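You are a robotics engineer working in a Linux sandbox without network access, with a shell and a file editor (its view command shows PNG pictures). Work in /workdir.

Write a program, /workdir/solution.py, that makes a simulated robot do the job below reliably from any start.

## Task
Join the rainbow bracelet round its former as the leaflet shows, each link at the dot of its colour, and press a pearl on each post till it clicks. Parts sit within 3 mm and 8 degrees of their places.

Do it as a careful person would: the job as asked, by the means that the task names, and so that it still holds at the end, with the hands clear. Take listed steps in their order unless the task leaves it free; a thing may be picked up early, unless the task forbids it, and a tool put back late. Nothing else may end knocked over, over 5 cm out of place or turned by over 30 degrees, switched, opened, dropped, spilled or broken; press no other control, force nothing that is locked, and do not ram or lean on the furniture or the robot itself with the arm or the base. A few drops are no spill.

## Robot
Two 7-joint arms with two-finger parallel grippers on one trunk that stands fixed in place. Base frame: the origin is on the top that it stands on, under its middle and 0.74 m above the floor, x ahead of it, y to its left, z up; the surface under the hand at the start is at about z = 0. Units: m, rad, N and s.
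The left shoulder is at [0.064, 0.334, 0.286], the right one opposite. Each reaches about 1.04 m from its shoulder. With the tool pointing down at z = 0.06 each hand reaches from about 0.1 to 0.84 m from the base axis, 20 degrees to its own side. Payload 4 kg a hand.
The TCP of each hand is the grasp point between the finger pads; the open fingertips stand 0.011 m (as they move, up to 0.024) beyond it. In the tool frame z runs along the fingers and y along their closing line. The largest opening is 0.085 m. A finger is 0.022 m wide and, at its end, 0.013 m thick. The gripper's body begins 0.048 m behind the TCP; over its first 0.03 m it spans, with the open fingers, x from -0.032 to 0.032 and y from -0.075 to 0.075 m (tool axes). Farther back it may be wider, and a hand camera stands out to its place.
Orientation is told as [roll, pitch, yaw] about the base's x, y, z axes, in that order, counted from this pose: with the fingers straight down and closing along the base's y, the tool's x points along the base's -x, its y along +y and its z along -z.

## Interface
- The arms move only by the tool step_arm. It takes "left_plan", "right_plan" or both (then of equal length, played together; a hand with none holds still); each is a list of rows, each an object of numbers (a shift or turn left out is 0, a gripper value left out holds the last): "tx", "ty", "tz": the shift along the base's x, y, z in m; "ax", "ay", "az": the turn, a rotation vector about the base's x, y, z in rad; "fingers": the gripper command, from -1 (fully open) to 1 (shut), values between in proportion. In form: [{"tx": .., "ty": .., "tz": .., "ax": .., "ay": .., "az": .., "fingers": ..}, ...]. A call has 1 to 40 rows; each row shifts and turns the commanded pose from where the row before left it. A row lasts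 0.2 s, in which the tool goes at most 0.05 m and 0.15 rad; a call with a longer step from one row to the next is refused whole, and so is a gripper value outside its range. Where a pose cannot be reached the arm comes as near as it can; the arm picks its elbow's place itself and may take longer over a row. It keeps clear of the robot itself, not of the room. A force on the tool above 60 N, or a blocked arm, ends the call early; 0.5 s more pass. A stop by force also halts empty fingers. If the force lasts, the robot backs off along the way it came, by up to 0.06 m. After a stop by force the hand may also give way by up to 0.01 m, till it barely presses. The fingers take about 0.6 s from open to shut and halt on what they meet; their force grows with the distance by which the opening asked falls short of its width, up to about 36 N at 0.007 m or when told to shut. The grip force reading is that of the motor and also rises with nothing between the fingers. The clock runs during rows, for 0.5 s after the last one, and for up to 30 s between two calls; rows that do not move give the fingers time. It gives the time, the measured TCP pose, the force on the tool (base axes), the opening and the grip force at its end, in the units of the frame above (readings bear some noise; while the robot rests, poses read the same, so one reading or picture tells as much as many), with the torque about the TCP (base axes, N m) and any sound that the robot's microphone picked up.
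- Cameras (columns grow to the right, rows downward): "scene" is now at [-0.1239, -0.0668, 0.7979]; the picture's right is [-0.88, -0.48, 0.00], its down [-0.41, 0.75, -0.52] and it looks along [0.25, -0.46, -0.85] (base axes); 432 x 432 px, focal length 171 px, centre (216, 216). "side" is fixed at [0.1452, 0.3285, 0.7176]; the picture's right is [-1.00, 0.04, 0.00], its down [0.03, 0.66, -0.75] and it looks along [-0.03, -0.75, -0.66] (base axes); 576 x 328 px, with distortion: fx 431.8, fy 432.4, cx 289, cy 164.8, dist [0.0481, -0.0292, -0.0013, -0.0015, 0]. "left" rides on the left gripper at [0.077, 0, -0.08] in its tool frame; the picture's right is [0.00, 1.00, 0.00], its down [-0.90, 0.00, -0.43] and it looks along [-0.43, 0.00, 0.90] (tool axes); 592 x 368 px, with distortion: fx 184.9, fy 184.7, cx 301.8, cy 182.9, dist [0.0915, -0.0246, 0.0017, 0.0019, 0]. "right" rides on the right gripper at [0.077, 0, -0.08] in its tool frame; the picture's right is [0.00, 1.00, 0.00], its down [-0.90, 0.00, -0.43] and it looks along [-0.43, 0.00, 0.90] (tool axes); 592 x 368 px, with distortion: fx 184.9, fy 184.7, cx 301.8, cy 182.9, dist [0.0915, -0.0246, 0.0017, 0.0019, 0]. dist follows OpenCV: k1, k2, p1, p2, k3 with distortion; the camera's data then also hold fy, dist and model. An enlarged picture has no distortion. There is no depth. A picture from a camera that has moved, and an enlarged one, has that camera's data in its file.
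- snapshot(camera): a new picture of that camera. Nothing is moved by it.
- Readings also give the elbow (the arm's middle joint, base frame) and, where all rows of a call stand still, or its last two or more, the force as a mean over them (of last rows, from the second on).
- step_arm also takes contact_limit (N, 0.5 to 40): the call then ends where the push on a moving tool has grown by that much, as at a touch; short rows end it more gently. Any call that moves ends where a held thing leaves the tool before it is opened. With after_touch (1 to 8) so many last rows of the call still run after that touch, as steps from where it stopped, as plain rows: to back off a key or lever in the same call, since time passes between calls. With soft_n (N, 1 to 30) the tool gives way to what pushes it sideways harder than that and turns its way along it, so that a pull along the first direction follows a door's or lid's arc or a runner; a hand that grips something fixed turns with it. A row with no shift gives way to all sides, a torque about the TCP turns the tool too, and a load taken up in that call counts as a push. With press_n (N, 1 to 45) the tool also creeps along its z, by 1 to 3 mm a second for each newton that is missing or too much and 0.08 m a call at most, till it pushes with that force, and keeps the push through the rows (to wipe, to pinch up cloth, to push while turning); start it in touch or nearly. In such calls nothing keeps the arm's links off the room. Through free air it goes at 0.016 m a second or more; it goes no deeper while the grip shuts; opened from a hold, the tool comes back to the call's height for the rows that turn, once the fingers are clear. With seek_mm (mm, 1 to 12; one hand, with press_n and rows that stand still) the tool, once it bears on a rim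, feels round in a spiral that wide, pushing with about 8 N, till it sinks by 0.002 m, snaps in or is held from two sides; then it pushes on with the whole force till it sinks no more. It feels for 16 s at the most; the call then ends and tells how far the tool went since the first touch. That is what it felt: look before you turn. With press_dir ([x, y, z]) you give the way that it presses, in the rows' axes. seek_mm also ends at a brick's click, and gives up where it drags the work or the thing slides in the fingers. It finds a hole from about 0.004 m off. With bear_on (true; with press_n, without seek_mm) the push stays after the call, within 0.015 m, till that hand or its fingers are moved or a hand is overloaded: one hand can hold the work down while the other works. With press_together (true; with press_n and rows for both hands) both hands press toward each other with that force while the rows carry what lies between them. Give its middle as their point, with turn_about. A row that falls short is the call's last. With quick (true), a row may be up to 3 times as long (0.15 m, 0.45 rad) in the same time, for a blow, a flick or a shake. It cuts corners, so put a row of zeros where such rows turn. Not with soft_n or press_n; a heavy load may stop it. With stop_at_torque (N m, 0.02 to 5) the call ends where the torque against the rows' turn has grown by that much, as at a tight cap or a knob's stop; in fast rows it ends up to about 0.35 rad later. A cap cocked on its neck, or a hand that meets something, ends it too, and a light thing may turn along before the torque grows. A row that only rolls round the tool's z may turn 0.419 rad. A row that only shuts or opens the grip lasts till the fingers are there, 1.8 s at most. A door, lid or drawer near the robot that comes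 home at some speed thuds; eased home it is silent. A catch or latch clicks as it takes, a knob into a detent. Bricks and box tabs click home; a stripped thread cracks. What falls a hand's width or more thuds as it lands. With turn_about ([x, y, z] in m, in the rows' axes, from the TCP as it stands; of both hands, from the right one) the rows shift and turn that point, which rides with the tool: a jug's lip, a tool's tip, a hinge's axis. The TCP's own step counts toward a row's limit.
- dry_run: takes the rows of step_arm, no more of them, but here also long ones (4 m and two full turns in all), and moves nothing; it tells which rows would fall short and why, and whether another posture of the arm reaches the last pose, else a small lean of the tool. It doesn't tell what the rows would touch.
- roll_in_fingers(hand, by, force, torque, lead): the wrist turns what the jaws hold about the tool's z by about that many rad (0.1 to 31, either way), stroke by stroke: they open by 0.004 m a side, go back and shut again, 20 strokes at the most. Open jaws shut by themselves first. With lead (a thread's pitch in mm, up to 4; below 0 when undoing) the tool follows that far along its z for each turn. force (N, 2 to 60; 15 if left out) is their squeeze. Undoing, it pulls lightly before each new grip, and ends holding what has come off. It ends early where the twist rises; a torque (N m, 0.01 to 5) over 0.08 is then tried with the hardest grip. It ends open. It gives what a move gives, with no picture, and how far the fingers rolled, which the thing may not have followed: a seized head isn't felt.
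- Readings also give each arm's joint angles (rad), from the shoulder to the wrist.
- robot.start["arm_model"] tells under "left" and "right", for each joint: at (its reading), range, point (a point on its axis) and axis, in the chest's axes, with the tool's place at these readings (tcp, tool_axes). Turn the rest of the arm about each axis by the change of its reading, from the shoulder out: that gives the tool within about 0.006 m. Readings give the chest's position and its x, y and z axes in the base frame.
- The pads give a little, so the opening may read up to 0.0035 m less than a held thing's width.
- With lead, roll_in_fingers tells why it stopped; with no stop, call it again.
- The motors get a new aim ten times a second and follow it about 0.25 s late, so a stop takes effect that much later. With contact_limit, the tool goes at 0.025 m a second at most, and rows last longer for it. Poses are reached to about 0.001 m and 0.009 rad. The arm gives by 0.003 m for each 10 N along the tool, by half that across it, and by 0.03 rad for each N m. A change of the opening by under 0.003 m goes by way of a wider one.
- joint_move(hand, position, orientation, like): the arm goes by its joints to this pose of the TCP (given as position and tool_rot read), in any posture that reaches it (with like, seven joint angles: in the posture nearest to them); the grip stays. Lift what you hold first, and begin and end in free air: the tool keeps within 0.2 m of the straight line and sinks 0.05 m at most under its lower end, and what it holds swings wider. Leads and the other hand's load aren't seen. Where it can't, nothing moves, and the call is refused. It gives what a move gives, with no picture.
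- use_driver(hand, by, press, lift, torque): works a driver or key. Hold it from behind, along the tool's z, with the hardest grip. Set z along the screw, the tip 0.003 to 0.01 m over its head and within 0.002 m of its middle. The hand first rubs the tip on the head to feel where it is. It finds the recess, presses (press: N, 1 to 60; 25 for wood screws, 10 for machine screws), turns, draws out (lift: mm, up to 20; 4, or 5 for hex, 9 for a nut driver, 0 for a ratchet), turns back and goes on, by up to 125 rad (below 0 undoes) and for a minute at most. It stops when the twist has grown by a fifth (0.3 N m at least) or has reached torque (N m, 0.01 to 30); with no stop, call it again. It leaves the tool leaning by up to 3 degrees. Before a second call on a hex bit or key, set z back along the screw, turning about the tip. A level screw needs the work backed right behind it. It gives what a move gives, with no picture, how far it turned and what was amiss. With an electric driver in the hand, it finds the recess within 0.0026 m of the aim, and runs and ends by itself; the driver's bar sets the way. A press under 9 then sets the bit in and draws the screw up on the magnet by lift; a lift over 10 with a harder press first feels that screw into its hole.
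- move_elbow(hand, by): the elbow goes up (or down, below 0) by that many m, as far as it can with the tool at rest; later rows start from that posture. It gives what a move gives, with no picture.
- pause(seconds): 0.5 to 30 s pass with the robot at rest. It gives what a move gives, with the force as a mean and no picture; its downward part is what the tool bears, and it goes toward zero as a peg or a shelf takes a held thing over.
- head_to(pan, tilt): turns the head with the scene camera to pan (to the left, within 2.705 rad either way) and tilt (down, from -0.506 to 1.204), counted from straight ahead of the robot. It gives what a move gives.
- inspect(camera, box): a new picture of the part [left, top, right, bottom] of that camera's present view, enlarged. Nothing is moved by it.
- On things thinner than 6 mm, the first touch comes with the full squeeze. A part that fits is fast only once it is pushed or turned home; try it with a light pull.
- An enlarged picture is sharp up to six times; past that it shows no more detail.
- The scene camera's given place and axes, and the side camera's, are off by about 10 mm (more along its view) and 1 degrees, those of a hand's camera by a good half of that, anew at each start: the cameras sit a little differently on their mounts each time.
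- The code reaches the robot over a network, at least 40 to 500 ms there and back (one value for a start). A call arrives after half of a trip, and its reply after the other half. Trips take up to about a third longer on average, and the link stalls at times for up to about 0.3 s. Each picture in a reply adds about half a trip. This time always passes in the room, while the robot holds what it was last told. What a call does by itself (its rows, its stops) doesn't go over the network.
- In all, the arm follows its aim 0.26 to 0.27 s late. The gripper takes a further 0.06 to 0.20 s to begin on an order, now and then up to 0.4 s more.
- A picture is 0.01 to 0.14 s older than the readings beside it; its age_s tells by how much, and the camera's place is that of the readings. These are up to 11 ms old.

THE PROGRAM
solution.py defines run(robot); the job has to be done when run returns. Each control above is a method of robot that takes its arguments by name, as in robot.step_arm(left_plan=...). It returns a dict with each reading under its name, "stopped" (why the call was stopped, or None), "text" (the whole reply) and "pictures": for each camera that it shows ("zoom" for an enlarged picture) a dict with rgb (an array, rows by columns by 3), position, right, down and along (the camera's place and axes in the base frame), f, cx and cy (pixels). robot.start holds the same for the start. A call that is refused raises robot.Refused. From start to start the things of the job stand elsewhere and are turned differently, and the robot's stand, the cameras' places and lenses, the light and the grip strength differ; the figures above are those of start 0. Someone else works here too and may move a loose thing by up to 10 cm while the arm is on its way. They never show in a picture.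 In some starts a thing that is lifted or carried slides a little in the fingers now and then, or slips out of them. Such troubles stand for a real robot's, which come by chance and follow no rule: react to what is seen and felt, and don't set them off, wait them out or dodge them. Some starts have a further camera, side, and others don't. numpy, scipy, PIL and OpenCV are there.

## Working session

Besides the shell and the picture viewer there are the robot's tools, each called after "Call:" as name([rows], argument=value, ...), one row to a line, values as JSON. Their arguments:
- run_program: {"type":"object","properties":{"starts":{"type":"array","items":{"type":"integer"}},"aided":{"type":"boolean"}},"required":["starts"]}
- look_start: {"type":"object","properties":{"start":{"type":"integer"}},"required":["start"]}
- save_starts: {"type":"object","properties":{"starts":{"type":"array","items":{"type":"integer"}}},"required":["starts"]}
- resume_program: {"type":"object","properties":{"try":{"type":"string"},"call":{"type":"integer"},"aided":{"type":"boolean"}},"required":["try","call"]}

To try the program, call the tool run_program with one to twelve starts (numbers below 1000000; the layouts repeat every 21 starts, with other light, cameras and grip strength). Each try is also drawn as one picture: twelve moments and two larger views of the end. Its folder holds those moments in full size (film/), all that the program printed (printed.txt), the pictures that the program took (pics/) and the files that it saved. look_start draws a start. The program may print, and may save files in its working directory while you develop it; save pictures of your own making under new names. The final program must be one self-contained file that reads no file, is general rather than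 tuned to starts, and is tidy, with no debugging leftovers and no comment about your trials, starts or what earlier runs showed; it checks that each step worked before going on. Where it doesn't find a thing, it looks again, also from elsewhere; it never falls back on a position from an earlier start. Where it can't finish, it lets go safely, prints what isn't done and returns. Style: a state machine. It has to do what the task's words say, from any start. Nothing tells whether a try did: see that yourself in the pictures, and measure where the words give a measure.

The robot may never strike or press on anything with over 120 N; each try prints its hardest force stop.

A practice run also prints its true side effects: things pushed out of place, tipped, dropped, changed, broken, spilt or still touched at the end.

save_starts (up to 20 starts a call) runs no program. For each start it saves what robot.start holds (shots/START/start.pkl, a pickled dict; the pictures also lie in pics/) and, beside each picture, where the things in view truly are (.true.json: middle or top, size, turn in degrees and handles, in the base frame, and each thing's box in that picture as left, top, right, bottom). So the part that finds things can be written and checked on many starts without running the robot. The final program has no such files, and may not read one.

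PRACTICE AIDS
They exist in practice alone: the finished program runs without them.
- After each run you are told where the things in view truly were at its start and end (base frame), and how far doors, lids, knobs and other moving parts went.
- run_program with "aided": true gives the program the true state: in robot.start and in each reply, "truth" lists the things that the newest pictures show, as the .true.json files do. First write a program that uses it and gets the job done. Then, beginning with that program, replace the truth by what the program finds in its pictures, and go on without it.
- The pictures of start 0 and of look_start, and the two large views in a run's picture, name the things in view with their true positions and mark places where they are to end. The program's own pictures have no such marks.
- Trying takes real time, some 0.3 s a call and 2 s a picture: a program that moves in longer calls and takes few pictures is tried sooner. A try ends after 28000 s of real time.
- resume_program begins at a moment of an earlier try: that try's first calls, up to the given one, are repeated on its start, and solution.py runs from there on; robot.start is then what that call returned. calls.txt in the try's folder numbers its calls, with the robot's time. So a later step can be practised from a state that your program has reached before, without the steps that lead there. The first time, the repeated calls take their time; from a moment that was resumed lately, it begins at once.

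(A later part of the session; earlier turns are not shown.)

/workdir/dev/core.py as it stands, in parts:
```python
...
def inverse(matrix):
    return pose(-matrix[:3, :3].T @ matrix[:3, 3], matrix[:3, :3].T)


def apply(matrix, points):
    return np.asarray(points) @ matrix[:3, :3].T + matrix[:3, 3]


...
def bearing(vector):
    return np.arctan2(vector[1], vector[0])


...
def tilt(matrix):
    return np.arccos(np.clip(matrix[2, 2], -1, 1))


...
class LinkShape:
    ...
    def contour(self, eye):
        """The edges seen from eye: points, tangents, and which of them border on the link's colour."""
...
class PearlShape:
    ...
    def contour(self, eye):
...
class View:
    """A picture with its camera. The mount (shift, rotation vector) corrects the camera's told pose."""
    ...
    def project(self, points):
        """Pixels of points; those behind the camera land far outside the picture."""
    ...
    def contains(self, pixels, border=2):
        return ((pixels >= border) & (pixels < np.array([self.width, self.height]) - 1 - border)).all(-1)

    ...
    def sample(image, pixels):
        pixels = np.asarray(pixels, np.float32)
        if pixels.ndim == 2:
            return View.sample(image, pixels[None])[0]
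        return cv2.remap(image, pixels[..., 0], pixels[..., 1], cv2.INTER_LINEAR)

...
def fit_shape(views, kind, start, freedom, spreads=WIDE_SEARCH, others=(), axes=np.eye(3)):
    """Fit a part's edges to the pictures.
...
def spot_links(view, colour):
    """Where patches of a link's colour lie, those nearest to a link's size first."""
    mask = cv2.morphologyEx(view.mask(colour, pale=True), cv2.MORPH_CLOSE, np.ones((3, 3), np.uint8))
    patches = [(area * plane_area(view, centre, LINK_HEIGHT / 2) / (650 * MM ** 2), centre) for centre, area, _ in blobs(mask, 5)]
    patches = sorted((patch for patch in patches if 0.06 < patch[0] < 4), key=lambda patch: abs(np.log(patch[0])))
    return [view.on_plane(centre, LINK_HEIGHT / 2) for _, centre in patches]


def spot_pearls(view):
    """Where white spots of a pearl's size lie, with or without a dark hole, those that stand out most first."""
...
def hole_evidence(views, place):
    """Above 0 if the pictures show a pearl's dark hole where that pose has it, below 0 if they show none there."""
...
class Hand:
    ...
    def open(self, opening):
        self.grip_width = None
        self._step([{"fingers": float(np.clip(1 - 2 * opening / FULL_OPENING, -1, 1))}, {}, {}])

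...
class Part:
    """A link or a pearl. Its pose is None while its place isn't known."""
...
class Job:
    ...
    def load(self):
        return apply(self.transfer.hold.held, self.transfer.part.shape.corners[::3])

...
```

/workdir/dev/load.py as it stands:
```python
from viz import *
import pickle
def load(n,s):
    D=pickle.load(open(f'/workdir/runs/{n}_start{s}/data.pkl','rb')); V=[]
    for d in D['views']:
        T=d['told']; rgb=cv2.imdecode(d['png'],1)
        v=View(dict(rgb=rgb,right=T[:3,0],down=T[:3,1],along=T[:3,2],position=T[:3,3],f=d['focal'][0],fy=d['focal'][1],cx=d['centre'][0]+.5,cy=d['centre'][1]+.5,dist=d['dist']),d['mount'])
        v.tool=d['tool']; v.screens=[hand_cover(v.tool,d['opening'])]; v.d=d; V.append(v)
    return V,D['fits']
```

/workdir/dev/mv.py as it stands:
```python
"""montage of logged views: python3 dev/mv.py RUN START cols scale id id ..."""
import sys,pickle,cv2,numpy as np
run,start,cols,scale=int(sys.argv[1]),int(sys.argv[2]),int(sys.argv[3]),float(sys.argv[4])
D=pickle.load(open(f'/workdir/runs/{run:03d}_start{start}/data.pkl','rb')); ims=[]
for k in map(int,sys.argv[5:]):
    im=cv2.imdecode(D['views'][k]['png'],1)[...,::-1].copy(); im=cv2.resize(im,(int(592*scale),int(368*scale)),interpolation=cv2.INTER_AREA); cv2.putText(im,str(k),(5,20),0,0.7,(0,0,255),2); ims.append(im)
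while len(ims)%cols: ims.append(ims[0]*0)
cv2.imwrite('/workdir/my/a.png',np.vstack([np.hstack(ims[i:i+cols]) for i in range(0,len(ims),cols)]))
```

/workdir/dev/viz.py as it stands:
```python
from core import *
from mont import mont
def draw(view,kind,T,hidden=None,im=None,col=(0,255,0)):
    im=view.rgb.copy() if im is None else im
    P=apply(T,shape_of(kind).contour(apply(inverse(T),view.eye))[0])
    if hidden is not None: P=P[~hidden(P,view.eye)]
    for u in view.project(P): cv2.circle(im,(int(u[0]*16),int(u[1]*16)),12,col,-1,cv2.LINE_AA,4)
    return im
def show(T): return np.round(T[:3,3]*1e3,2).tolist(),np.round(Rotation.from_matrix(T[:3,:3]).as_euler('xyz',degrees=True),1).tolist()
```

```bash
cd /workdir; cat dev/src/22_finding.py | sed -n 55,140p; grep -E "Hindered|DRAG|stroke|touch|LET_GO|REPLAN|  examine|  plan|no plan|gripped|in fingers|again|feel" runs/035_start64/log.txt | sed -E 's/ F \[.*\] open/ open/' | cut -c1-170 | awk '$1>130 && $1<1150' | head -70
```

```text
        guesses = np.vstack([best, np.repeat(best, 40, 0) + chance.normal(size=(1600, 3)) * [0.6, 0.6, 3] * blur])
    return pose((*best[0, :2], 0), rotation(best[0, 2] * UP))


def spot_links(view, colour):
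    """Where patches of a link's colour lie, those nearest to a link's size first."""
    mask = cv2.morphologyEx(view.mask(colour, pale=True), cv2.MORPH_CLOSE, np.ones((3, 3), np.uint8))
    patches = [(area * plane_area(view, centre, LINK_HEIGHT / 2) / (650 * MM ** 2), centre) for centre, area, _ in blobs(mask, 5)]
    patches = sorted((patch for patch in patches if 0.06 < patch[0] < 4), key=lambda patch: abs(np.log(patch[0])))
    return [view.on_plane(centre, LINK_HEIGHT / 2) for _, centre in patches]


def spot_pearls(view):
    """Where white spots of a pearl's size lie, with or without a dark hole, those that stand out most first."""
    white, spots = np.log(view.rgb.min(2).astype(np.float32) + 25), []
    for size in np.geomspace(1.2, 24, 12):
        plug = cv2.getStructuringElement(cv2.MORPH_ELLIPSE, (2 * int(0.75 * size + 0.8) + 1,) * 2)
        core = cv2.GaussianBlur(cv2.morphologyEx(white, cv2.MORPH_CLOSE, plug), (0, 0), 0.6 * size)
        hills = core - cv2.GaussianBlur(core, (0, 0), 1.5 * size)
        peaks = np.argwhere((hills > 0.03) & (hills == cv2.dilate(hills, np.ones((5, 5), np.uint8))))[:, ::-1]
        places = view.on_plane(peaks, FELT_HEIGHT + PEARL.middle[2]) if len(peaks) else ()
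        around = cv2.GaussianBlur(white, (0, 0), 0.4 * size)
        for (x, y), place in zip(peaks, places):
            if 0.7 < PEARL_RADIUS * view.pixels_per_metre(place) / (1.55 * size) < 1.4 and view.hsv[y, x, 1] < 0.35:
                ring = np.sort(View.sample(around, (x, y) + polar(2.8 * size, np.arange(16) * 22.5 * DEG)[:, :2]))
                spots.append((core[y, x] - 0.4 * ring[-1] - 0.6 * ring[-5], place))
    places = []
    for contrast, place in sorted(spots, key=lambda spot: -spot[0]):
        if contrast > 0.08 and all(norm(place - other) > 9 * MM for other in places):
            places.append(place)
    return places


def hole_evidence(views, place):
    """Above 0 if the pictures show a pearl's dark hole where that pose has it, below 0 if they show none there."""
    evidence = 0.0
    for view in views:
        facing = np.clip(-3 * unit(view.eye - place[:3, 3]) @ place[:3, 2] - 0.6, 0, 1)
        hole, rim = (View.sample(view.hsv[..., 2], view.project(apply(place, polar(radius, np.arange(12) * 30 * DEG))))
                     for radius in (1.2 * MM, 4 * MM))
        evidence += facing * np.clip(0.85 - hole.mean() / (np.median(rim) + 0.01), -0.15, 0.15)
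    return evidence


def pearl_at(middle, yaw=0.0, slant=0.0):
    return shift(*middle) @ turn(z=yaw) @ turn(y=slant) @ shift(*-PEARL.middle)


def fit_pearl(views, middle, others=()):
    """The best fit of a pearl near that middle: on one of its ends, on its side, or leaning in a corner."""
    def worth(fit):
        return fit.score + hole_evidence(views, fit.pose)

    ends = [fit_shape(views, "pearl", pearl_at(middle, 0.0, slant), AT_KNOWN_TILT, WIDEST_SEARCH, others) for slant in (0.0, np.pi)]
    middle = apply(max(ends, key=worth).pose, PEARL.middle)
    sides = [fit_shape(views, "pearl", pearl_at(middle, yaw, slant * DEG), AT_KNOWN_TILT, WIDE_SEARCH[2:-1], others)
             for yaw, slant in itertools.product(np.arange(12) * 30 * DEG, (85, 132))]
    place, score = max(ends + sides, key=lambda fit: worth(fit) + 0.03 * (fit is ends[0]))
    return Fit(pearl_at(apply(place, PEARL.middle), bearing(place[:3, 2]), tilt(place)), score)


def link_guesses(view, colour, point, floor):
    """Poses of a link near a point whose outlines match its patch best: two upright ones, then some fallen ones."""
    shape, value, own = shape_of(colour), view.hsv[..., 2], view.mask(colour, pale=True)
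    near = cv2.circle(np.zeros_like(own), np.round(view.project(point)).astype(int).tolist(),
                      int(45 * MM * view.pixels_per_metre(point)), 1, -1)
    glare = (value > 1.12 * np.median(value)) & (view.mask("wood") == 0)
    patches = blobs(cv2.morphologyEx((own | glare) & near, cv2.MORPH_CLOSE, np.ones((5, 5), np.uint8)), 30)
    if not patches:
        return []
    centre, area, patch = max(patches, key=lambda blob: own[blob[2]].sum())
    guesses = []
    for roll in shape.resting_rolls:
        matches = []
        for yaw in np.arange(24) * 15 * DEG:
            place = resting(shape, turn(z=yaw) @ turn(y=roll), floor)
            middle = apply(place, shape.middle)
            place = shift(*view.on_plane(centre, middle[2]) - middle) @ place
            outline = cv2.moments(silhouette(view, shape.coloured_pieces, place))
            if outline["m00"]:
                seen_at = np.array([outline["m10"], outline["m01"]]) / outline["m00"]
                place = shift(*view.on_plane(centre, middle[2]) - view.on_plane(seen_at, middle[2])) @ place
                common = cv2.countNonZero(silhouette(view, shape.coloured_pieces, place) & patch)
                matches.append((common / (area + outline["m00"] - common), place))
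        guesses += [place for _, place in sorted(matches, key=lambda match: -match[0])[:2]]
    return guesses
 139.0 c66   again (74.1 -123.0 -0.4 | -0.2 -0.1 89.6) was (73.9 -123.2 -0.3 | -0.4 -0.2 89.4) v23 [0.80]
 143.1 c67   feel 4.0 reached True off [ 0.8 -0.  -0.3] [ 0.2  0.2 -0.2] open 22.3
 144.7 c68   gripped 13.9
 160.9 c73   !! Hindered forced drop
 248.0 c118   examine yellow [ 150. -276.   28.] (157.1 -268.7 30.1 | -92.5 85.3 132.1) tilt 90 best 0.74 v44  [('br', [0.147, -0.278, 0.027], 90)] 14.5s
 248.0 c118   plan left STAGE (255.8 -329.2 10.4 | -60.0 90.0 0.0) w21 tilt 90 lean 20 drop 0 cost 10.49 4.2s
 277.8 c123   again (157.5 -269.1 29.9 | -87.9 85.9 137.0) was (157.1 -268.7 30.1 | -92.5 85.3 132.1) v45 [0.89]
 282.0 c124   feel 4.0 reached True off [-0.9  0.4  0.1] [0.1 0.2 0. ] open 28.4
 283.6 c125   gripped 20.6
 298.9 c131   in fingers moved [ 0.  -0.1  1.3] [ 0.2 -0.2  0.2] open 20.6 v46 [0.81 0.81 0.81]
 304.6 c132   !! Hindered the part has slipped from its grip
 380.1 c176   examine yellow [ 260. -321.   11.] (255.6 -329.5 11.1 | 84.9 85.3 144.9) tilt 90 best 0.76 v67  [('br', [0.262, -0.316, 0.008], 90)] 8.8s
 380.1 c176   plan left STAGE (95.8 -169.2 -0.2 | 0.0 0.0 -150.0) w41 tilt 0 lean -40 drop 0 cost 4.81 11.2s
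 407.5 c181   again (255.5 -330.1 10.7 | 82.0 85.3 142.1) was (255.6 -329.5 11.1 | 84.9 85.3 144.9) v68 [0.76]
 412.3 c182   feel 4.0 reached True off [-0.5  0.3  1.4] [-0.1  0.2  0.2] open 48.7
 413.9 c183   gripped 40.8
 416.1 c184   !! Hindered the part has slipped from its grip
 499.1 c230   examine yellow [ 261. -316.   11.] (256.6 -325.2 10.9 | 84.9 85.2 146.0) tilt 90 best 0.75 v89  [('br', [0.263, -0.312, 0.008], 90)] 7.9s
 499.1 c230   plan left STAGE (315.8 -349.2 -0.2 | 0.0 0.0 -60.0) w41 tilt 0 lean 40 drop 0 cost 4.83 9.7s
 527.3 c235   again (256.5 -325.8 10.5 | 84.4 85.5 145.6) was (256.6 -325.2 10.9 | 84.9 85.2 146.0) v90 [0.86]
 532.1 c236   feel 4.0 reached True off [-1.3  0.1 -0.6] [ 0.1  0.3 -0.1] open 48.7
 533.7 c237   gripped 40.7
 549.1 c242   in fingers moved [-1.3 -0.  -0.3] [-0.4  0.6  0.8] open 40.7 v91 [0.77 0.77 0.77]
 555.5 c243   feel 4.0 reached False off [ 0.2 -0.4  3.8] [-0.2 -0.2  0. ] open 40.7
 581.7 c256   examine yellow [ 317. -351.   10.] (315.9 -349.7 0.9 | 0.3 -0.1 -59.7) tilt 0 best 0.73 v94  [('br', [0.317, -0.351, 0.015], 0)] 6.7s
 581.7 c256   plan right seat w14 tilt 0 lean 50 drop 0 cost 2.00 1.9s
 671.4 c289   plan right seat w14 tilt 0 lean 50 drop 0 cost 1.88 1.2s
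 682.6 c294   again (318.7 -348.3 0.6 | 0.3 -0.7 -59.9) was (316.3 -349.7 1.8 | 0.3 -0.1 -59.8) v102 [0.65]
 686.5 c295   feel 4.0 reached True off [-0.3 -0.2 -1. ] [ 0.3 -0.1  0. ] open 22.5
 688.1 c296   gripped 13.1
 696.3 c301   in fingers moved [-2.3 -1.   2.2] [ 1.8 -1.4 -0.4] open 13.1 v103 [0.78 0.81 0.80]
 702.7 c302   feel 4.0 reached False off [-0.2  0.   3.8] [-0.1  0.5 -0. ] open 13.1
 708.3 c306   plan right seat w48 tilt 0 lean 50 drop 12 cost 2.02 0.4s
 714.7 c310   again (166.9 -389.8 -0.5 | -0.1 -0.2 8.9) was (167.6 -389.9 0.6 | -0.1 -0.4 9.0) v105 [0.92]
 718.9 c311   feel 4.0 reached True off [ 0.4  0.2 -0.9] [ 0.  -0.2  0.2] open 55.9
 720.7 c312   gripped 48.1
 727.8 c315   !! Hindered forced drop
 822.4 c363   examine orange [ 101. -368.    5.] (92.5 -368.2 11.4 | -97.2 85.3 -92.7) tilt 91 best 0.73 v128 [('br', [0.102, -0.368, 0.008], 90)] 6.1s
 822.4 c363   no plan 2.4s
 822.4 c363 DRAG r orange link
 822.4 c363   stroke [ 17. -17.   0.]
 822.4 c363   touch right (107.5 -406.5 34.7 | -180.0 -37.5 75.0) 3.1s
 843.2 c366   feel 4.0 reached True off [0.2 0.4 0.6] [ 0.2 -0.1  0.2] open 0.0
 845.4 c367   feel 2.0 reached True off [-0.1 -0.6  0.3] [ 0.1  0.1 -0.2] open 0.0
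 847.5 c368   feel 14.0 reached True off [ 0.   0.2 -1. ] [-0.1  0.1 -0.1] open 0.0
 851.5 c370   feel 2.0 reached True off [ 0.6 -0.4  1.3] [-0.3 -0.3 -0.3] open 0.0
 853.9 c371   feel 14.0 reached True off [ 0.4  0.  -0.3] [-0.2 -0.2 -0.2] open 0.0
 858.5 c373   feel 2.0 reached True off [ 0.8 -0.6 -0.6] [0.  0.2 0.3] open 0.0
 861.7 c374   feel 14.0 reached True off [-0.5 -0.3 -0.5] [0.  0.1 0.2] open 0.0
 883.0 c387   examine orange [ 116. -381.    9.] (93.0 -365.0 10.7 | 93.4 84.8 98.7) tilt 90 best 0.7 v131 [('br', [0.103, -0.364, 0.008], 90)] 6.8s
 883.0 c387   no plan 2.5s
 883.0 c387 DRAG r orange link
 883.0 c387   stroke [ 17. -17.   0.]
 883.0 c387   touch right (112.2 -403.1 30.4 | -180.0 37.5 -95.0) 2.8s
 910.7 c391   feel 4.0 reached True off [-0.1  1.1 -0.2] [-0.  -0.1 -0. ] open 0.0
 912.9 c392   feel 2.0 reached True off [-0.2  1.1 -0. ] [-0.  -0.1 -0. ] open 0.0
 914.9 c393   feel 14.0 reached True off [-1.5  1.6  1.8] [0.5 0.1 0. ] open 0.0
 918.7 c395   feel 2.0 reached True off [ 1.2 -0.7  0.3] [ 0.  -0.1 -0.1] open 0.0
 921.1 c396   feel 14.0 reached True off [ 0.9 -0.8  1.8] [0.1 0.  0. ] open 0.0
 925.9 c398   feel 2.0 reached True off [-0.4  0.7  0.1] [ 0. -0. -0.] open 0.0
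 929.2 c399   feel 14.0 reached True off [-1.   2.3  1.7] [0.5 0.2 0.2] open 0.0
 957.1 c412   examine orange [ 117. -377.    8.] (92.7 -357.6 10.9 | 97.4 85.2 102.2) tilt 91 best 0.66 v134 [('br', [0.103, -0.357, 0.008], 90)] 7.4s
 957.1 c412   no plan 2.6s
 957.1 c412 DRAG r orange link
 957.1 c412   stroke [ 12.  -20.8   0. ]
 957.1 c412   touch right (131.8 -383.6 30.9 | 180.0 37.5 -10.0) 3.3s
 985.1 c416   feel 4.0 reached True off [-0.6  0.5  0.8] [0.1 0.  0.1] open 0.0
 987.3 c417   feel 2.0 reached True off [-0.4  0.5 -0.1] [0.1 0.  0.1] open 0.0
 989.4 c418   feel 14.0 reached True off [ 0.1 -0.8  1. ] [0.1 0.  0.1] open 0.0
 993.4 c420   feel 2.0 reached True off [1.  0.6 0.2] [-0.2  0.4 -0.4] open 0.0
```

```bash
cd /workdir; grep -h -B4 -A1 "slipped" runs/035_start6[034]/log.txt | cut -c1-190 | grep -vE "^--"; grep -B5 "did not close" runs/035_start59/log.txt | cut -c1-220; grep "  examine pearl" runs/035_start59/log.txt | cut -c1-200
```

```text
 166.8 c82   gripped 13.4
 169.3 c83 CARRY r blue link
 171.9 c85     STRAYED [ 1.16  0.73 -0.03  2.24  0.13  1.05  0.01] [-0.57  0.04  0.   -0.17  0.02  0.13  0.03]
 171.9 c85     < joint_move stopped: stopped (right hand): the held thing left the tool; the commanded pose is now the measured one
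 174.1 c85   !! Hindered the part has slipped from its grip
 174.1 c85 RECOVER r blue link
 528.4 c263   gripped 48.2
 530.6 c264 CARRY l purple link
 530.6 c265     STRAYED [ 1.3   0.93  0.04  1.01 -0.1   0.73 -1.75] [-0.05  0.07 -0.05 -0.12  0.05  0.1   0.19]
 530.6 c265     < joint_move stopped: stopped (left hand): the held thing left the tool; the commanded pose is now the measured one
 538.8 c265   !! Hindered the part has slipped from its grip
 538.8 c265 RECOVER l purple link
 668.9 c323   feel 4.0 reached True off [-0.9 -0.6 -0. ] [ 0.1 -0.1  0.3] F [-0.5 -0.1 -0.4] open 56.5
 670.3 c324   gripped 47.7
 672.5 c325 CARRY r purple link
 675.5 c327     < joint_move stopped: stopped (right hand): the held thing left the tool; the commanded pose is now the measured one
 680.7 c327   !! Hindered the part has slipped from its grip
 680.7 c327 RECOVER r purple link
1511.0 c755   ring re? 0.3/0.0 ye? 0.6/-0.2 bl? 0.6/0.2 [221] 0.00 0.02 0.10 0.2s
1511.0 c755 SET_DOWN l pearl 3
1514.4 c756   feel 4.0 reached False off [-0.5 -0.5 11.5] [ 0.  -0.2 -0.2] F [0.2 0.3 0.2] open 11.4
1514.4 c757     < step_arm stopped: stopped in row 3 (left hand): the held thing left the tool; the commanded pose is now the measured one
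1515.5 c757   !! Hindered the part has slipped from its grip
1515.5 c757 RECOVER l pearl 3
 297.5 c129 ALIGN l yellow link
 298.9 c131   in fingers moved [ 0.  -0.1  1.3] [ 0.2 -0.2  0.2] open 20.6 v46 [0.81 0.81 0.81]
 298.9 c131 SET_DOWN l yellow link
 298.9 c132     < step_arm stopped: stopped in row 20 (left hand): the held thing left the tool; the commanded pose is now the measured one
 304.6 c132   !! Hindered the part has slipped from its grip
 304.6 c132 RECOVER l yellow link
 407.5 c181 PICK l yellow link
 412.3 c182   feel 4.0 reached True off [-0.5  0.3  1.4] [-0.1  0.2  0.2] F [ 0.3 -0.1  1. ] open 48.7
 413.9 c183   gripped 40.8
 413.9 c184     < step_arm stopped: stopped in row 8 (left hand): the held thing left the tool; the commanded pose is now the measured one
 416.1 c184   !! Hindered the part has slipped from its grip
 416.1 c184 RECOVER l yellow link
1143.0 c556   plan right seat w13 tilt 0 lean -60 drop 0 cost 2.42 1.9s
1143.0 c556 APPROACH r pearl 1
1158.8 c561   again (105.3 -86.8 -0.0 | 0.0 -0.1 -25.8) was (104.9 -87.0 -0.1 | 0.0 -0.1 -25.8) v161 [0.98]
1158.8 c561 PICK r pearl 1
1162.6 c562   feel 4.0 reached False off [0.4 0.5 2.9] [ 0.  -0.  -0.1] F [-0.3  1.   1.6] open 21.7
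1162.6 c562   !! Hindered the fingers did not close on the pearl part as planned
--
1223.6 c599   plan right seat w13 tilt 0 lean 50 drop 0 cost 2.44 2.3s
1223.6 c599 APPROACH r pearl 1
1246.9 c605   again (105.1 -87.1 -0.2 | 0.0 0.1 168.4) was (105.0 -87.0 -0.0 | 0.0 0.0 168.4) v176 [0.72]
1246.9 c605 PICK r pearl 1
1250.7 c606   feel 4.0 reached False off [0.1 0.3 2. ] [ 0.1 -0.1 -0.2] F [-0.1 -0.2  0.9] open 21.7
1250.7 c606   !! Hindered the fingers did not close on the pearl part as planned
 960.5 c464   examine pearl [105. -87.   6.] (104.9 -87.0 -0.1 | 0.0 0.1 -175.8) tilt 0 best 0.84 v138 [('pe', [0.105, -0.087, 0.006], 0)] 8.5s
1223.6 c599   examine pearl [105. -87.   6.] (105.0 -87.0 -0.0 | 0.0 0.1 138.4) tilt 0 best 0.84 v175 [('pe', [0.105, -0.087, 0.006], 0)] 8.5s
1316.6 c639   examine pearl [105. -87.   6.] (104.8 -86.8 -0.2 | 0.0 0.1 5.2) tilt 0 best 0.87 v186 [('pe', [0.105, -0.087, 0.006], 0)] 7.7s
1382.5 c677   examine pearl [  23. -122.    6.] (19.7 -117.9 6.2 | 0.0 84.8 -50.6) tilt 85 best 0.9 v197 [('pe', [0.023, -0.122, 0.006], 85)] 6.9s
1482.5 c712   examine pearl [  -5. -149.    7.] (-2.1 -148.8 0.1 | 0.0 0.0 -89.6) tilt 0 best 0.92 v202 [('pe', [-0.002, -0.149, 0.006], 0)] 6.6s
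1538.2 c740   examine pearl [103. -33.  11.] (103.5 -32.2 5.2 | 0.0 0.0 -116.5) tilt 0 best 0.98 v209 [('pe', [0.103, -0.032, 0.011], 0)] 6.4s
1614.2 c768   examine pearl [123. -32.  11.] (112.9 -31.4 15.8 | -180.0 47.9 -138.7) tilt 132 best 0.78 v212 [('pe', [0.116, -0.028, 0.012], 126)] 7.0s
1690.6 c797   examine pearl [135. -34.  12.] (119.7 -17.8 17.2 | 180.0 0.2 -74.5) tilt 180 best 0.82 v215 [('pe', [0.119, -0.017, 0.011], 180)] 8.6s
1753.2 c822   examine pearl [ 122. -149.    7.] (115.1 -149.8 5.8 | -0.0 84.8 2.2) tilt 85 best 0.91 v220 [('pe', [0.121, -0.149, 0.006], 85)] 6.9s
1815.4 c847   examine pearl [ 118. -149.    8.] (115.7 -149.0 0.1 | 0.0 0.1 -25.8) tilt 0 best 0.93 v225 [('pe', [0.115, -0.149, 0.006], 0)] 6.9s
```

```bash
cd /workdir; python3 dev/mv.py 35 63 3 0.6 160 161 162 198 199 200 201 202 203; python3 - <<'E'
import json,glob
for t in json.load(open(glob.glob('/workdir/shots/0/pics/*scene*.true.json')[0])) if glob.glob('/workdir/shots/0/pics/*scene*.true.json') else []: print(t) if 'felt' in str(t) else 0
E
ls shots/0 shots/0/pics | head -20
```

```text
shots/0:
pics
start.pkl

shots/0/pics:
000_left.json
000_left.png
000_left.true.json
000_right.json
000_right.png
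000_right.true.json
000_scene.json
000_scene.png
000_scene.true.json
000_side.json
000_side.png
000_side.true.json
```

View /workdir/my/a.png

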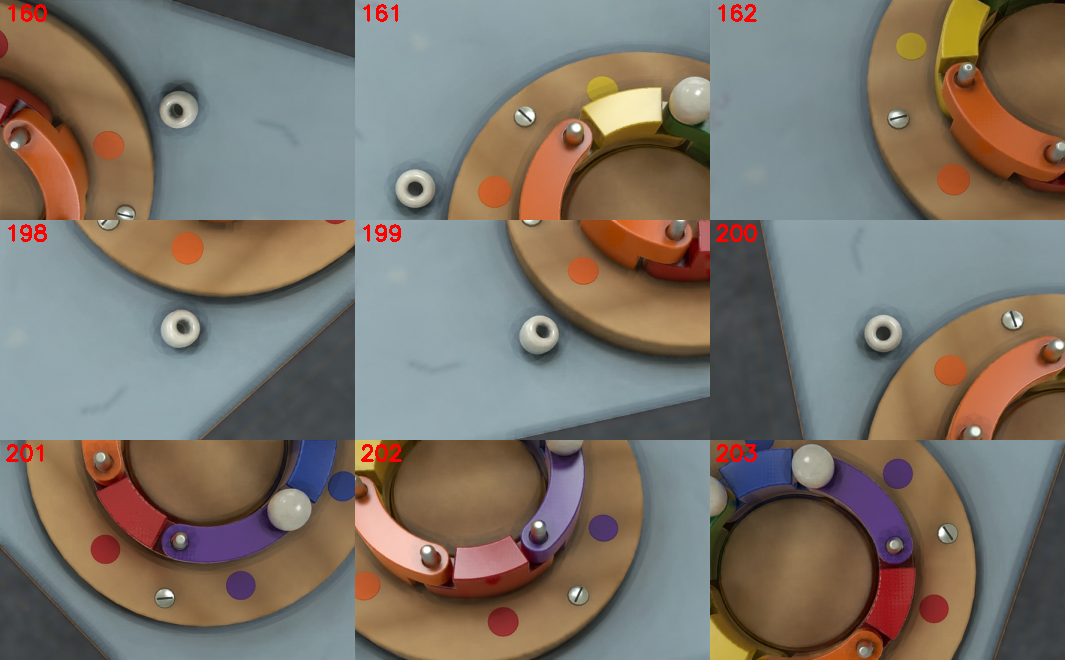

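```bash
cd /workdir/dev; grep -h felt ../shots/0/pics/000_scene.true.json | head -3; python3 - <<'E'
import json
d=json.load(open('/workdir/shots/0/pics/000_scene.true.json')); print([t for t in (d if isinstance(d,list) else d.get('things',d.values())) if 'felt' in str(t)])
E
cat > t47.py <<'E'
from load import *
V,F=load('035',63)
for ids in ([198,199,200],):
    for f in F:
        if f['views']==ids: print(round(f['score'],2),round(tilt(f['pose'])/DEG),np.round(apply(f['pose'],PEARL.middle)*1e3,1),round(hole_evidence([V[i] for i in ids],f['pose']),2))
for i in (160,198,201):
    print(i,[np.round(p*1e3) for p in spot_pearls(V[i])[:6]])
E
python3 t47.py; cat fallen.py | head -30; cat t44.py
```

```text
{"time_s": 0.0, "things": [{"name": "bracelet link", "centre": [0.158, -0.429, 0.011], "size": [0.017, 0.048, 0.021], "yaw": 25.0, "tilt": 0, "foot_top_z": [0.0, 0.021]}, {"name": "bracelet link", "centre": [0.068, -0.135, 0.015], "size": [0.017, 0.048, 0.029], "yaw": 50.0, "tilt": 0, "foot_top_z": [0.0, 0.029], "box": [183, 270, 189, 281]}, {"name": "bracelet link", "centre": [0.0, -0.224, 0.011], "size": [0.017, 0.048, 0.021], "yaw": -110.0, "tilt": 0, "foot_top_z": [0.0, 0.021]}, {"name": "bracelet link", "centre": [0.265, -0.351, 0.015], "size": [0.017, 0.048, 0.029], "yaw": 58.0, "tilt": 0, "foot_top_z": [0.0, 0.029]}, {"name": "bracelet link", "centre": [0.217, -0.409, 0.011], "size": [0.017, 0.048, 0.021], "yaw": 68.0, "tilt": 0, "foot_top_z": [0.0, 0.021]}, {"name": "pearl cap", "centre": [0.16, -0.117, 0.011], "size": [0.013, 0.013, 0.011], "yaw": -47.0, "tilt": 0, "foot_top_z": [0.005, 0.016]}, {"name": "pearl cap", "centre": [0.194, -0.153, 0.011], "size": [0.013, 0.013, 0.011], "yaw": -47.0, "tilt": 0, "foot_top_z": [0.005, 0.016]}, {"name": "pearl cap", "centre":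 [0.228, -0.19, 0.011], "size": [0.013, 0.013, 0.011], "yaw": -47.0, "tilt": 0, "foot_top_z": [0.005, 0.016]}, {"name": "pearl cap", "centre": [0.262, -0.227, 0.011], "size": [0.013, 0.013, 0.011], "yaw": -47.0, "tilt": 0, "foot_top_z": [0.005, 0.016]}, {"name": "pearl cap", "centre": [0.296, -0.264, 0.011], "size": [0.013, 0.013, 0.011], "yaw": -47.0, "tilt": 0, "foot_top_z": [0.005, 0.016]}, {"name": "pearl cap", "centre": [0.33, -0.3, 0.011], "size": [0.013, 0.013, 0.011], "yaw": -47.0, "tilt": 0, "foot_top_z": [0.005, 0.016]}, {"name": "rainbow bracelet leaflet", "centre": [0.358, -0.017, 0.133], "size": [0.42, 0.193, 0.265], "yaw": -28.0, "tilt": 0, "foot_top_z": [0.0, 0.265], "box": [56, 211, 157, 325]}, {"name": "felt pearl pad", "centre": [0.245, -0.209, 0.003], "size": [0.31, 0.05, 0.005], "yaw": -47.0, "tilt": 0, "foot_top_z": [0.0, 0.005], "box": [158, 218, 173, 277]}, {"name": "starter link", "centre": [0.179, -0.245, 0.027], "size": [0.017, 0.048, 0.029], "yaw": 45.0, "tilt": 0, "foot_top_z": [0.012, 0.041]}]}
[{'name': 'felt pearl pad', 'centre': [0.245, -0.209, 0.003], 'size': [0.31, 0.05, 0.005], 'yaw': -47.0, 'tilt': 0, 'foot_top_z': [0.0, 0.005], 'box': [158, 218, 173, 277]}]
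0.79 0 [ 233.7 -284.5    7.6] 0.0
0.66 180 [ 233.7 -284.5    6.7] 0.45
0.72 85 [ 234.2 -284.4    7. ] 0.0
0.62 132 [ 233.8 -284.9    6.7] -0.31
0.72 85 [ 234.1 -284.3    7. ] 0.0
0.55 132 [ 234.  -284.3    6.7] -0.33
0.7 85 [ 233.9 -284.3    7.1] 0.0
0.59 132 [ 233.6 -284.5    6.5] -0.34
0.73 85 [ 233.6 -284.3    6.9] 0.0
0.59 132 [ 233.5 -284.4    6.7] -0.36
0.65 85 [ 233.6 -284.     7.1] 0.0
0.54 132 [ 233.5 -284.4    7. ] -0.35
0.62 85 [ 233.3 -284.4    7.3] 0.0
0.58 132 [ 233.6 -284.4    7.4] -0.39
0.67 85 [ 233.3 -284.6    6.8] -0.02
0.63 132 [ 233.4 -284.5    7. ] -0.42
0.7 85 [ 233.3 -284.7    6.8] -0.03
0.61 132 [ 233.3 -284.7    6.8] -0.44
0.7 85 [ 233.3 -285.1    6.8] -0.0
0.6 132 [ 234.  -284.6    7.4] -0.45
0.71 85 [ 233.4 -285.3    6.9] 0.0
0.64 132 [ 233.9 -284.7    6.8] -0.45
0.62 85 [ 233.9 -285.     7. ] -0.03
0.66 132 [ 233.8 -284.9    6.7] -0.29
0.65 85 [ 234.4 -284.6    7.5] 0.0
0.66 132 [ 233.8 -284.9    6.7] -0.27
160 [array([ 195., -312.,   11.]), array([ 179., -254.,   11.]), array([ 178., -264.,   11.]), array([ 232., -283.,   11.]), array([ 228., -237.,   11.])]
198 [array([ 196., -310.,   11.]), array([ 233., -287.,   11.]), array([ 217., -224.,   11.]), array([ 232., -244.,   11.])]
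201 [array([ 124., -250.,   11.]), array([ 165., -236.,   11.]), array([ 171., -215.,   11.]), array([ 195., -266.,   11.]), array([ 232., -243.,   11.]), array([ 160., -193.,   11.])]
from load import *
def cases(n='027',starts=(42,43,44,45,46,50)):
    """per start: views, overview ids, and list of (truth, far view, close views)"""
    for s in starts:
        V,F=load(n,s); L=[l for l in open(f'/workdir/runs/{n}_start{s}/log.txt')]
        c0=int([l for l in L if 'CHECK_ALL' in l][0].split()[1][1:])
        cal=[l for l in L if 'calibrated' in l][0]; f=[float(x) for x in cal.split('(')[1].split(')')[0].replace('|','').split()]
        former=pose(np.array(f[:3])*MM,rotation(UP*f[5]*DEG))
        lf=[float(x) for x in [l for l in L if 'leaflet' in l][-1].split('(')[1].split(')')[0].replace('|','').split()]; leaflet=pose(np.array(lf[:3])*MM,rotation(UP*lf[5]*DEG))
        late=[v for v in V if v.d['call']>c0]; over=[v for v in late if v.focal[0]<250]; zoom=[v for v in late if v.focal[0]>=250]
        T={}
        for v in over:
            for t in v.d['truth']:
                if t['name'] in('pearl cap','bracelet link') and all(norm(np.array(t['centre'])-k)>.004 for k in T): T[tuple(t['centre'])]=t
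        out=[]; rest=zoom[len(T):]
        for t,far in zip(T.values(),zoom):
            close=[]
            while rest and t.get('tilt') and norm(rest[0].project(np.array(t['centre']))-[296,184])<45: close.append(rest.pop(0))
            out.append((t,far,close))
        yield s,former,leaflet,over,out
def crop(v,c,span=0.03,size=160,im=None):
    u=v.project(np.array(c)); h=span/2*v.pixels_per_metre(np.array(c)); k=size/(2*h)
    return cv2.warpAffine(v.rgb if im is None else im,np.array([[k,0,-k*(u[0]-h)],[0,k,-k*(u[1]-h)]]),(size,size),flags=cv2.INTER_CUBIC)
from load import *
import glob
def cases():
    for d in sorted(x[:-9] for x in glob.glob('/workdir/runs/03[01]_*/data.pkl')):
        n,s=d.split('/')[-1].split('_start'); V,F=load(n,s); seen=set()
        for f in F:
            if f['kind']=='pearl' and len(f['views'])==3 and tuple(f['views']) not in seen and f['by'] in('<listcomp>','fit_pearl') :
                seen.add(tuple(f['views'])); mid=apply(f['start'],PEARL.middle)
                T=[t for k in f['views'] for t in V[k].d['truth'] if t['name']=='pearl cap' and norm(np.array(t['centre'])-mid)<.008]
                if T: yield n,s,[V[k] for k in f['views']],mid,[Part(*o) for o in f['others']],T[0]
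if __name__=='__main__':
  for n,s,views,mid,others,t in cases():
    if t['tilt'] in(0,180): 
        if np.random.rand()>.25: continue
    def worth(fit): return fit.score+hole_evidence(views,fit.pose)
    ends=[fit_shape(views,'pearl',pearl_at(mid,0.0,sl),(3,3,3,.4,.4,.1),WIDEST_SEARCH,others) for sl in(0,np.pi)]
    m=apply(max(ends,key=worth).pose,PEARL.middle); r=[]
    for sl in(85,105,126):
        b=max((fit_shape(views,'pearl',pearl_at(m,y,sl*DEG),(3,3,3,.7,.7,15),WIDE_SEARCH[2:-1],others) for y in YAWS),key=worth)
        r.append(f'{sl}: {b.score:.2f} {worth(b):.2f} y{bearing(b.pose[:3,2])/DEG:.0f}')
    print(n,s,views[0].d['time'],t['tilt'],'|',' '.join(f'{worth(e):.2f}' for e in ends),'|',' | '.join(r))
```

```bash
cd /workdir/dev; cat > t48.py <<'E'
from load import *
import glob
def sats(views,T,others):
    out=[]
    for v in views:
        pts=PEARL.contour(apply(inverse(T),v.eye))[0][:60]; keep=np.ones(len(pts),bool)
        pts=apply(T,PEARL.middle+0.7*(pts-PEARL.middle))
        for h in v.screens+[o.hides for o in others]: keep&=~h(pts,v.eye)
        px=v.project(pts[keep]); px=px[v.contains(px)]
        if len(px): out+=list(View.sample(v.hsv[...,1],px))
    return np.array(out)
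R={}
for d in sorted(glob.glob('/workdir/runs/03[45]_*/data.pkl')):
    n,s=d.split('/')[-2].split('_start'); V,F=load(n,s); r={}
    for f in F:
        if f['kind']=='pearl' and f['score']>0.75:
            S=sats([V[i] for i in f['views']],f['pose'],[Part(*o) for o in f['others']])
            if len(S): r.setdefault(f['by'],[]).append((np.percentile(S,70),(S<.35).mean(),f['views'][0]))
    print(n,s,' | '.join(f"{k[:8]} n{len(x)} p70 med {np.median([a[0] for a in x]):.2f} low {[ (round(a[1],2),a[2]) for a in sorted(x,key=lambda a:a[1])[:2] if a[1]<.9]}" for k,x in r.items()).replace('np.float64',''))
E
python3 t48.py
```

```text
034 104 identify n18 p70 med 0.07 low [] | find_aga n3 p70 med 0.03 low [] | find_in_ n2 p70 med 0.11 low [] | measure_ n3 p70 med 0.05 low []
034 117 identify n8 p70 med 0.13 low [] | find_aga n6 p70 med 0.14 low [] | measure_ n37 p70 med 0.16 low [] | find_in_ n5 p70 med 0.17 low [] | fit_pear n1 p70 med 0.14 low []
034 125 identify n12 p70 med 0.11 low [] | find_aga n6 p70 med 0.15 low [] | find_in_ n5 p70 med 0.17 low [] | measure_ n23 p70 med 0.17 low [((0.68), 80), ((0.8), 84)]
034 56 identify n6 p70 med 0.06 low [] | find_aga n6 p70 med 0.08 low [] | find_in_ n4 p70 med 0.11 low [] | measure_ n24 p70 med 0.11 low []
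034 57 identify n6 p70 med 0.07 low [] | find_aga n6 p70 med 0.12 low [] | find_in_ n6 p70 med 0.21 low [] | measure_ n22 p70 med 0.18 low [((0.7), 57), ((0.75), 69)]
034 58 identify n6 p70 med 0.09 low [] | find_aga n6 p70 med 0.12 low [] | find_in_ n6 p70 med 0.16 low [] | measure_ n21 p70 med 0.16 low [((0.72), 59), ((0.8), 63)]
034 71 identify n6 p70 med 0.07 low [] | find_aga n6 p70 med 0.08 low [] | find_in_ n6 p70 med 0.11 low [] | measure_ n26 p70 med 0.09 low []
034 96 identify n6 p70 med 0.13 low [] | find_aga n7 p70 med 0.13 low [] | find_in_ n7 p70 med 0.16 low [] | measure_ n32 p70 med 0.15 low []
035 59 identify n38 p70 med 0.05 low [] | find_aga n12 p70 med 0.06 low [] | fit_pear n30 p70 med 0.07 low [] | find_in_ n8 p70 med 0.08 low [] | measure_ n35 p70 med 0.08 low []
035 60 identify n32 p70 med 0.06 low [((0.18), 58)]
035 61 identify n15 p70 med 0.05 low [] | find_aga n9 p70 med 0.07 low [] | find_in_ n6 p70 med 0.10 low [] | measure_ n24 p70 med 0.08 low [] | fit_pear n10 p70 med 0.06 low []
035 63 identify n55 p70 med 0.08 low [] | find_aga n6 p70 med 0.07 low [] | find_in_ n9 p70 med 0.07 low [] | measure_ n15 p70 med 0.12 low [] | fit_pear n33 p70 med 0.10 low [((0.0), 201), ((0.0), 201)]
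035 64 identify n60 p70 med 0.15 low []
035 65 identify n30 p70 med 0.03 low [] | find_aga n8 p70 med 0.04 low [] | find_in_ n5 p70 med 0.07 low [] | measure_ n22 p70 med 0.06 low [] | fit_pear n7 p70 med 0.04 low []
```

```bash
cd /workdir/dev; python3 mv.py 35 60 3 0.6 101 102 103 109 110 111; cat > t49.py <<'E'
from load import *
V,F=load('035',60)
for ids in ([101,102,103],[109,110,111]):
    for f in F:
        if f['views']==ids: print(round(f['score'],2),round(tilt(f['start'])/DEG),np.round(apply(f['start'],HOLE_LINK.middle)*1e3,1),round(bearing(f['start'][:3,0])/DEG))
    g=[f for f in F if f['views']==[100]][0]; o=[Part(*x) for x in [f for f in F if f['views']==ids][0]['others']]
    print('guess',fit_shape([V[i] for i in ids],'green',g['pose'],ANYHOW,WIDEST_SEARCH,o).score, [np.round(p*1e3) for i in ids for p in spot_links(V[i],'green')])
E
python3 t49.py
```

```text
0.29 0 [ 122.2 -301.6   10.7] -105
0.33 0 [ 122.  -301.6   10.7] -120
0.18 90 [ 120.8 -301.     8.7] 60
0.19 90 [ 120.2 -300.9    8.7] 75
0.19 73 [ 120.2 -304.5   11.1] 75
0.19 73 [ 121.5 -300.5   11.1] -120
0.25 180 [ 120.  -302.4   10.7] -105
0.2 180 [ 119.3 -302.8   10.7] 60
0.26 0 [ 126.8 -298.2   25.7] -105
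0.31 0 [ 126.6 -298.2   25.7] -120
0.18 90 [ 125.4 -297.6   23.7] 60
0.18 90 [ 124.7 -297.5   23.7] 75
0.15 73 [ 124.8 -301.1   26.1] 75
0.15 73 [ 126.1 -297.1   26.1] -120
0.21 180 [ 123.9 -299.3   25.7] 60
0.27 180 [ 124.6 -299.    25.7] -105
guess 0.4790587648397966 [array([ 112., -301.,   10.]), array([ 112., -300.,   10.]), array([ 120., -305.,   10.])]
0.3 0 [ 122.2 -302.    10.7] -105
0.39 0 [ 122.  -302.    10.7] -120
0.18 90 [ 120.8 -301.4    8.7] 60
0.18 90 [ 120.2 -301.3    8.7] 75
0.18 73 [ 120.2 -304.9   11.1] 75
0.19 73 [ 121.5 -300.9   11.1] -120
0.26 180 [ 120.1 -302.8   10.7] -105
0.18 180 [ 119.4 -303.2   10.7] 60
0.26 0 [ 126.8 -298.6   25.7] -105
0.29 0 [ 126.6 -298.6   25.7] -120
0.18 90 [ 125.4 -298.    23.7] 60
0.17 90 [ 124.8 -297.9   23.7] 75
0.17 73 [ 126.1 -297.5   26.1] -120
0.14 73 [ 124.8 -301.6   26.1] 75
0.21 180 [ 124.  -299.8   25.7] 60
0.25 180 [ 124.6 -299.4   25.7] -105
guess 0.47757666672875376 [array([ 112., -301.,   10.]), array([ 113., -301.,   10.]), array([ 120., -305.,   10.])]
```

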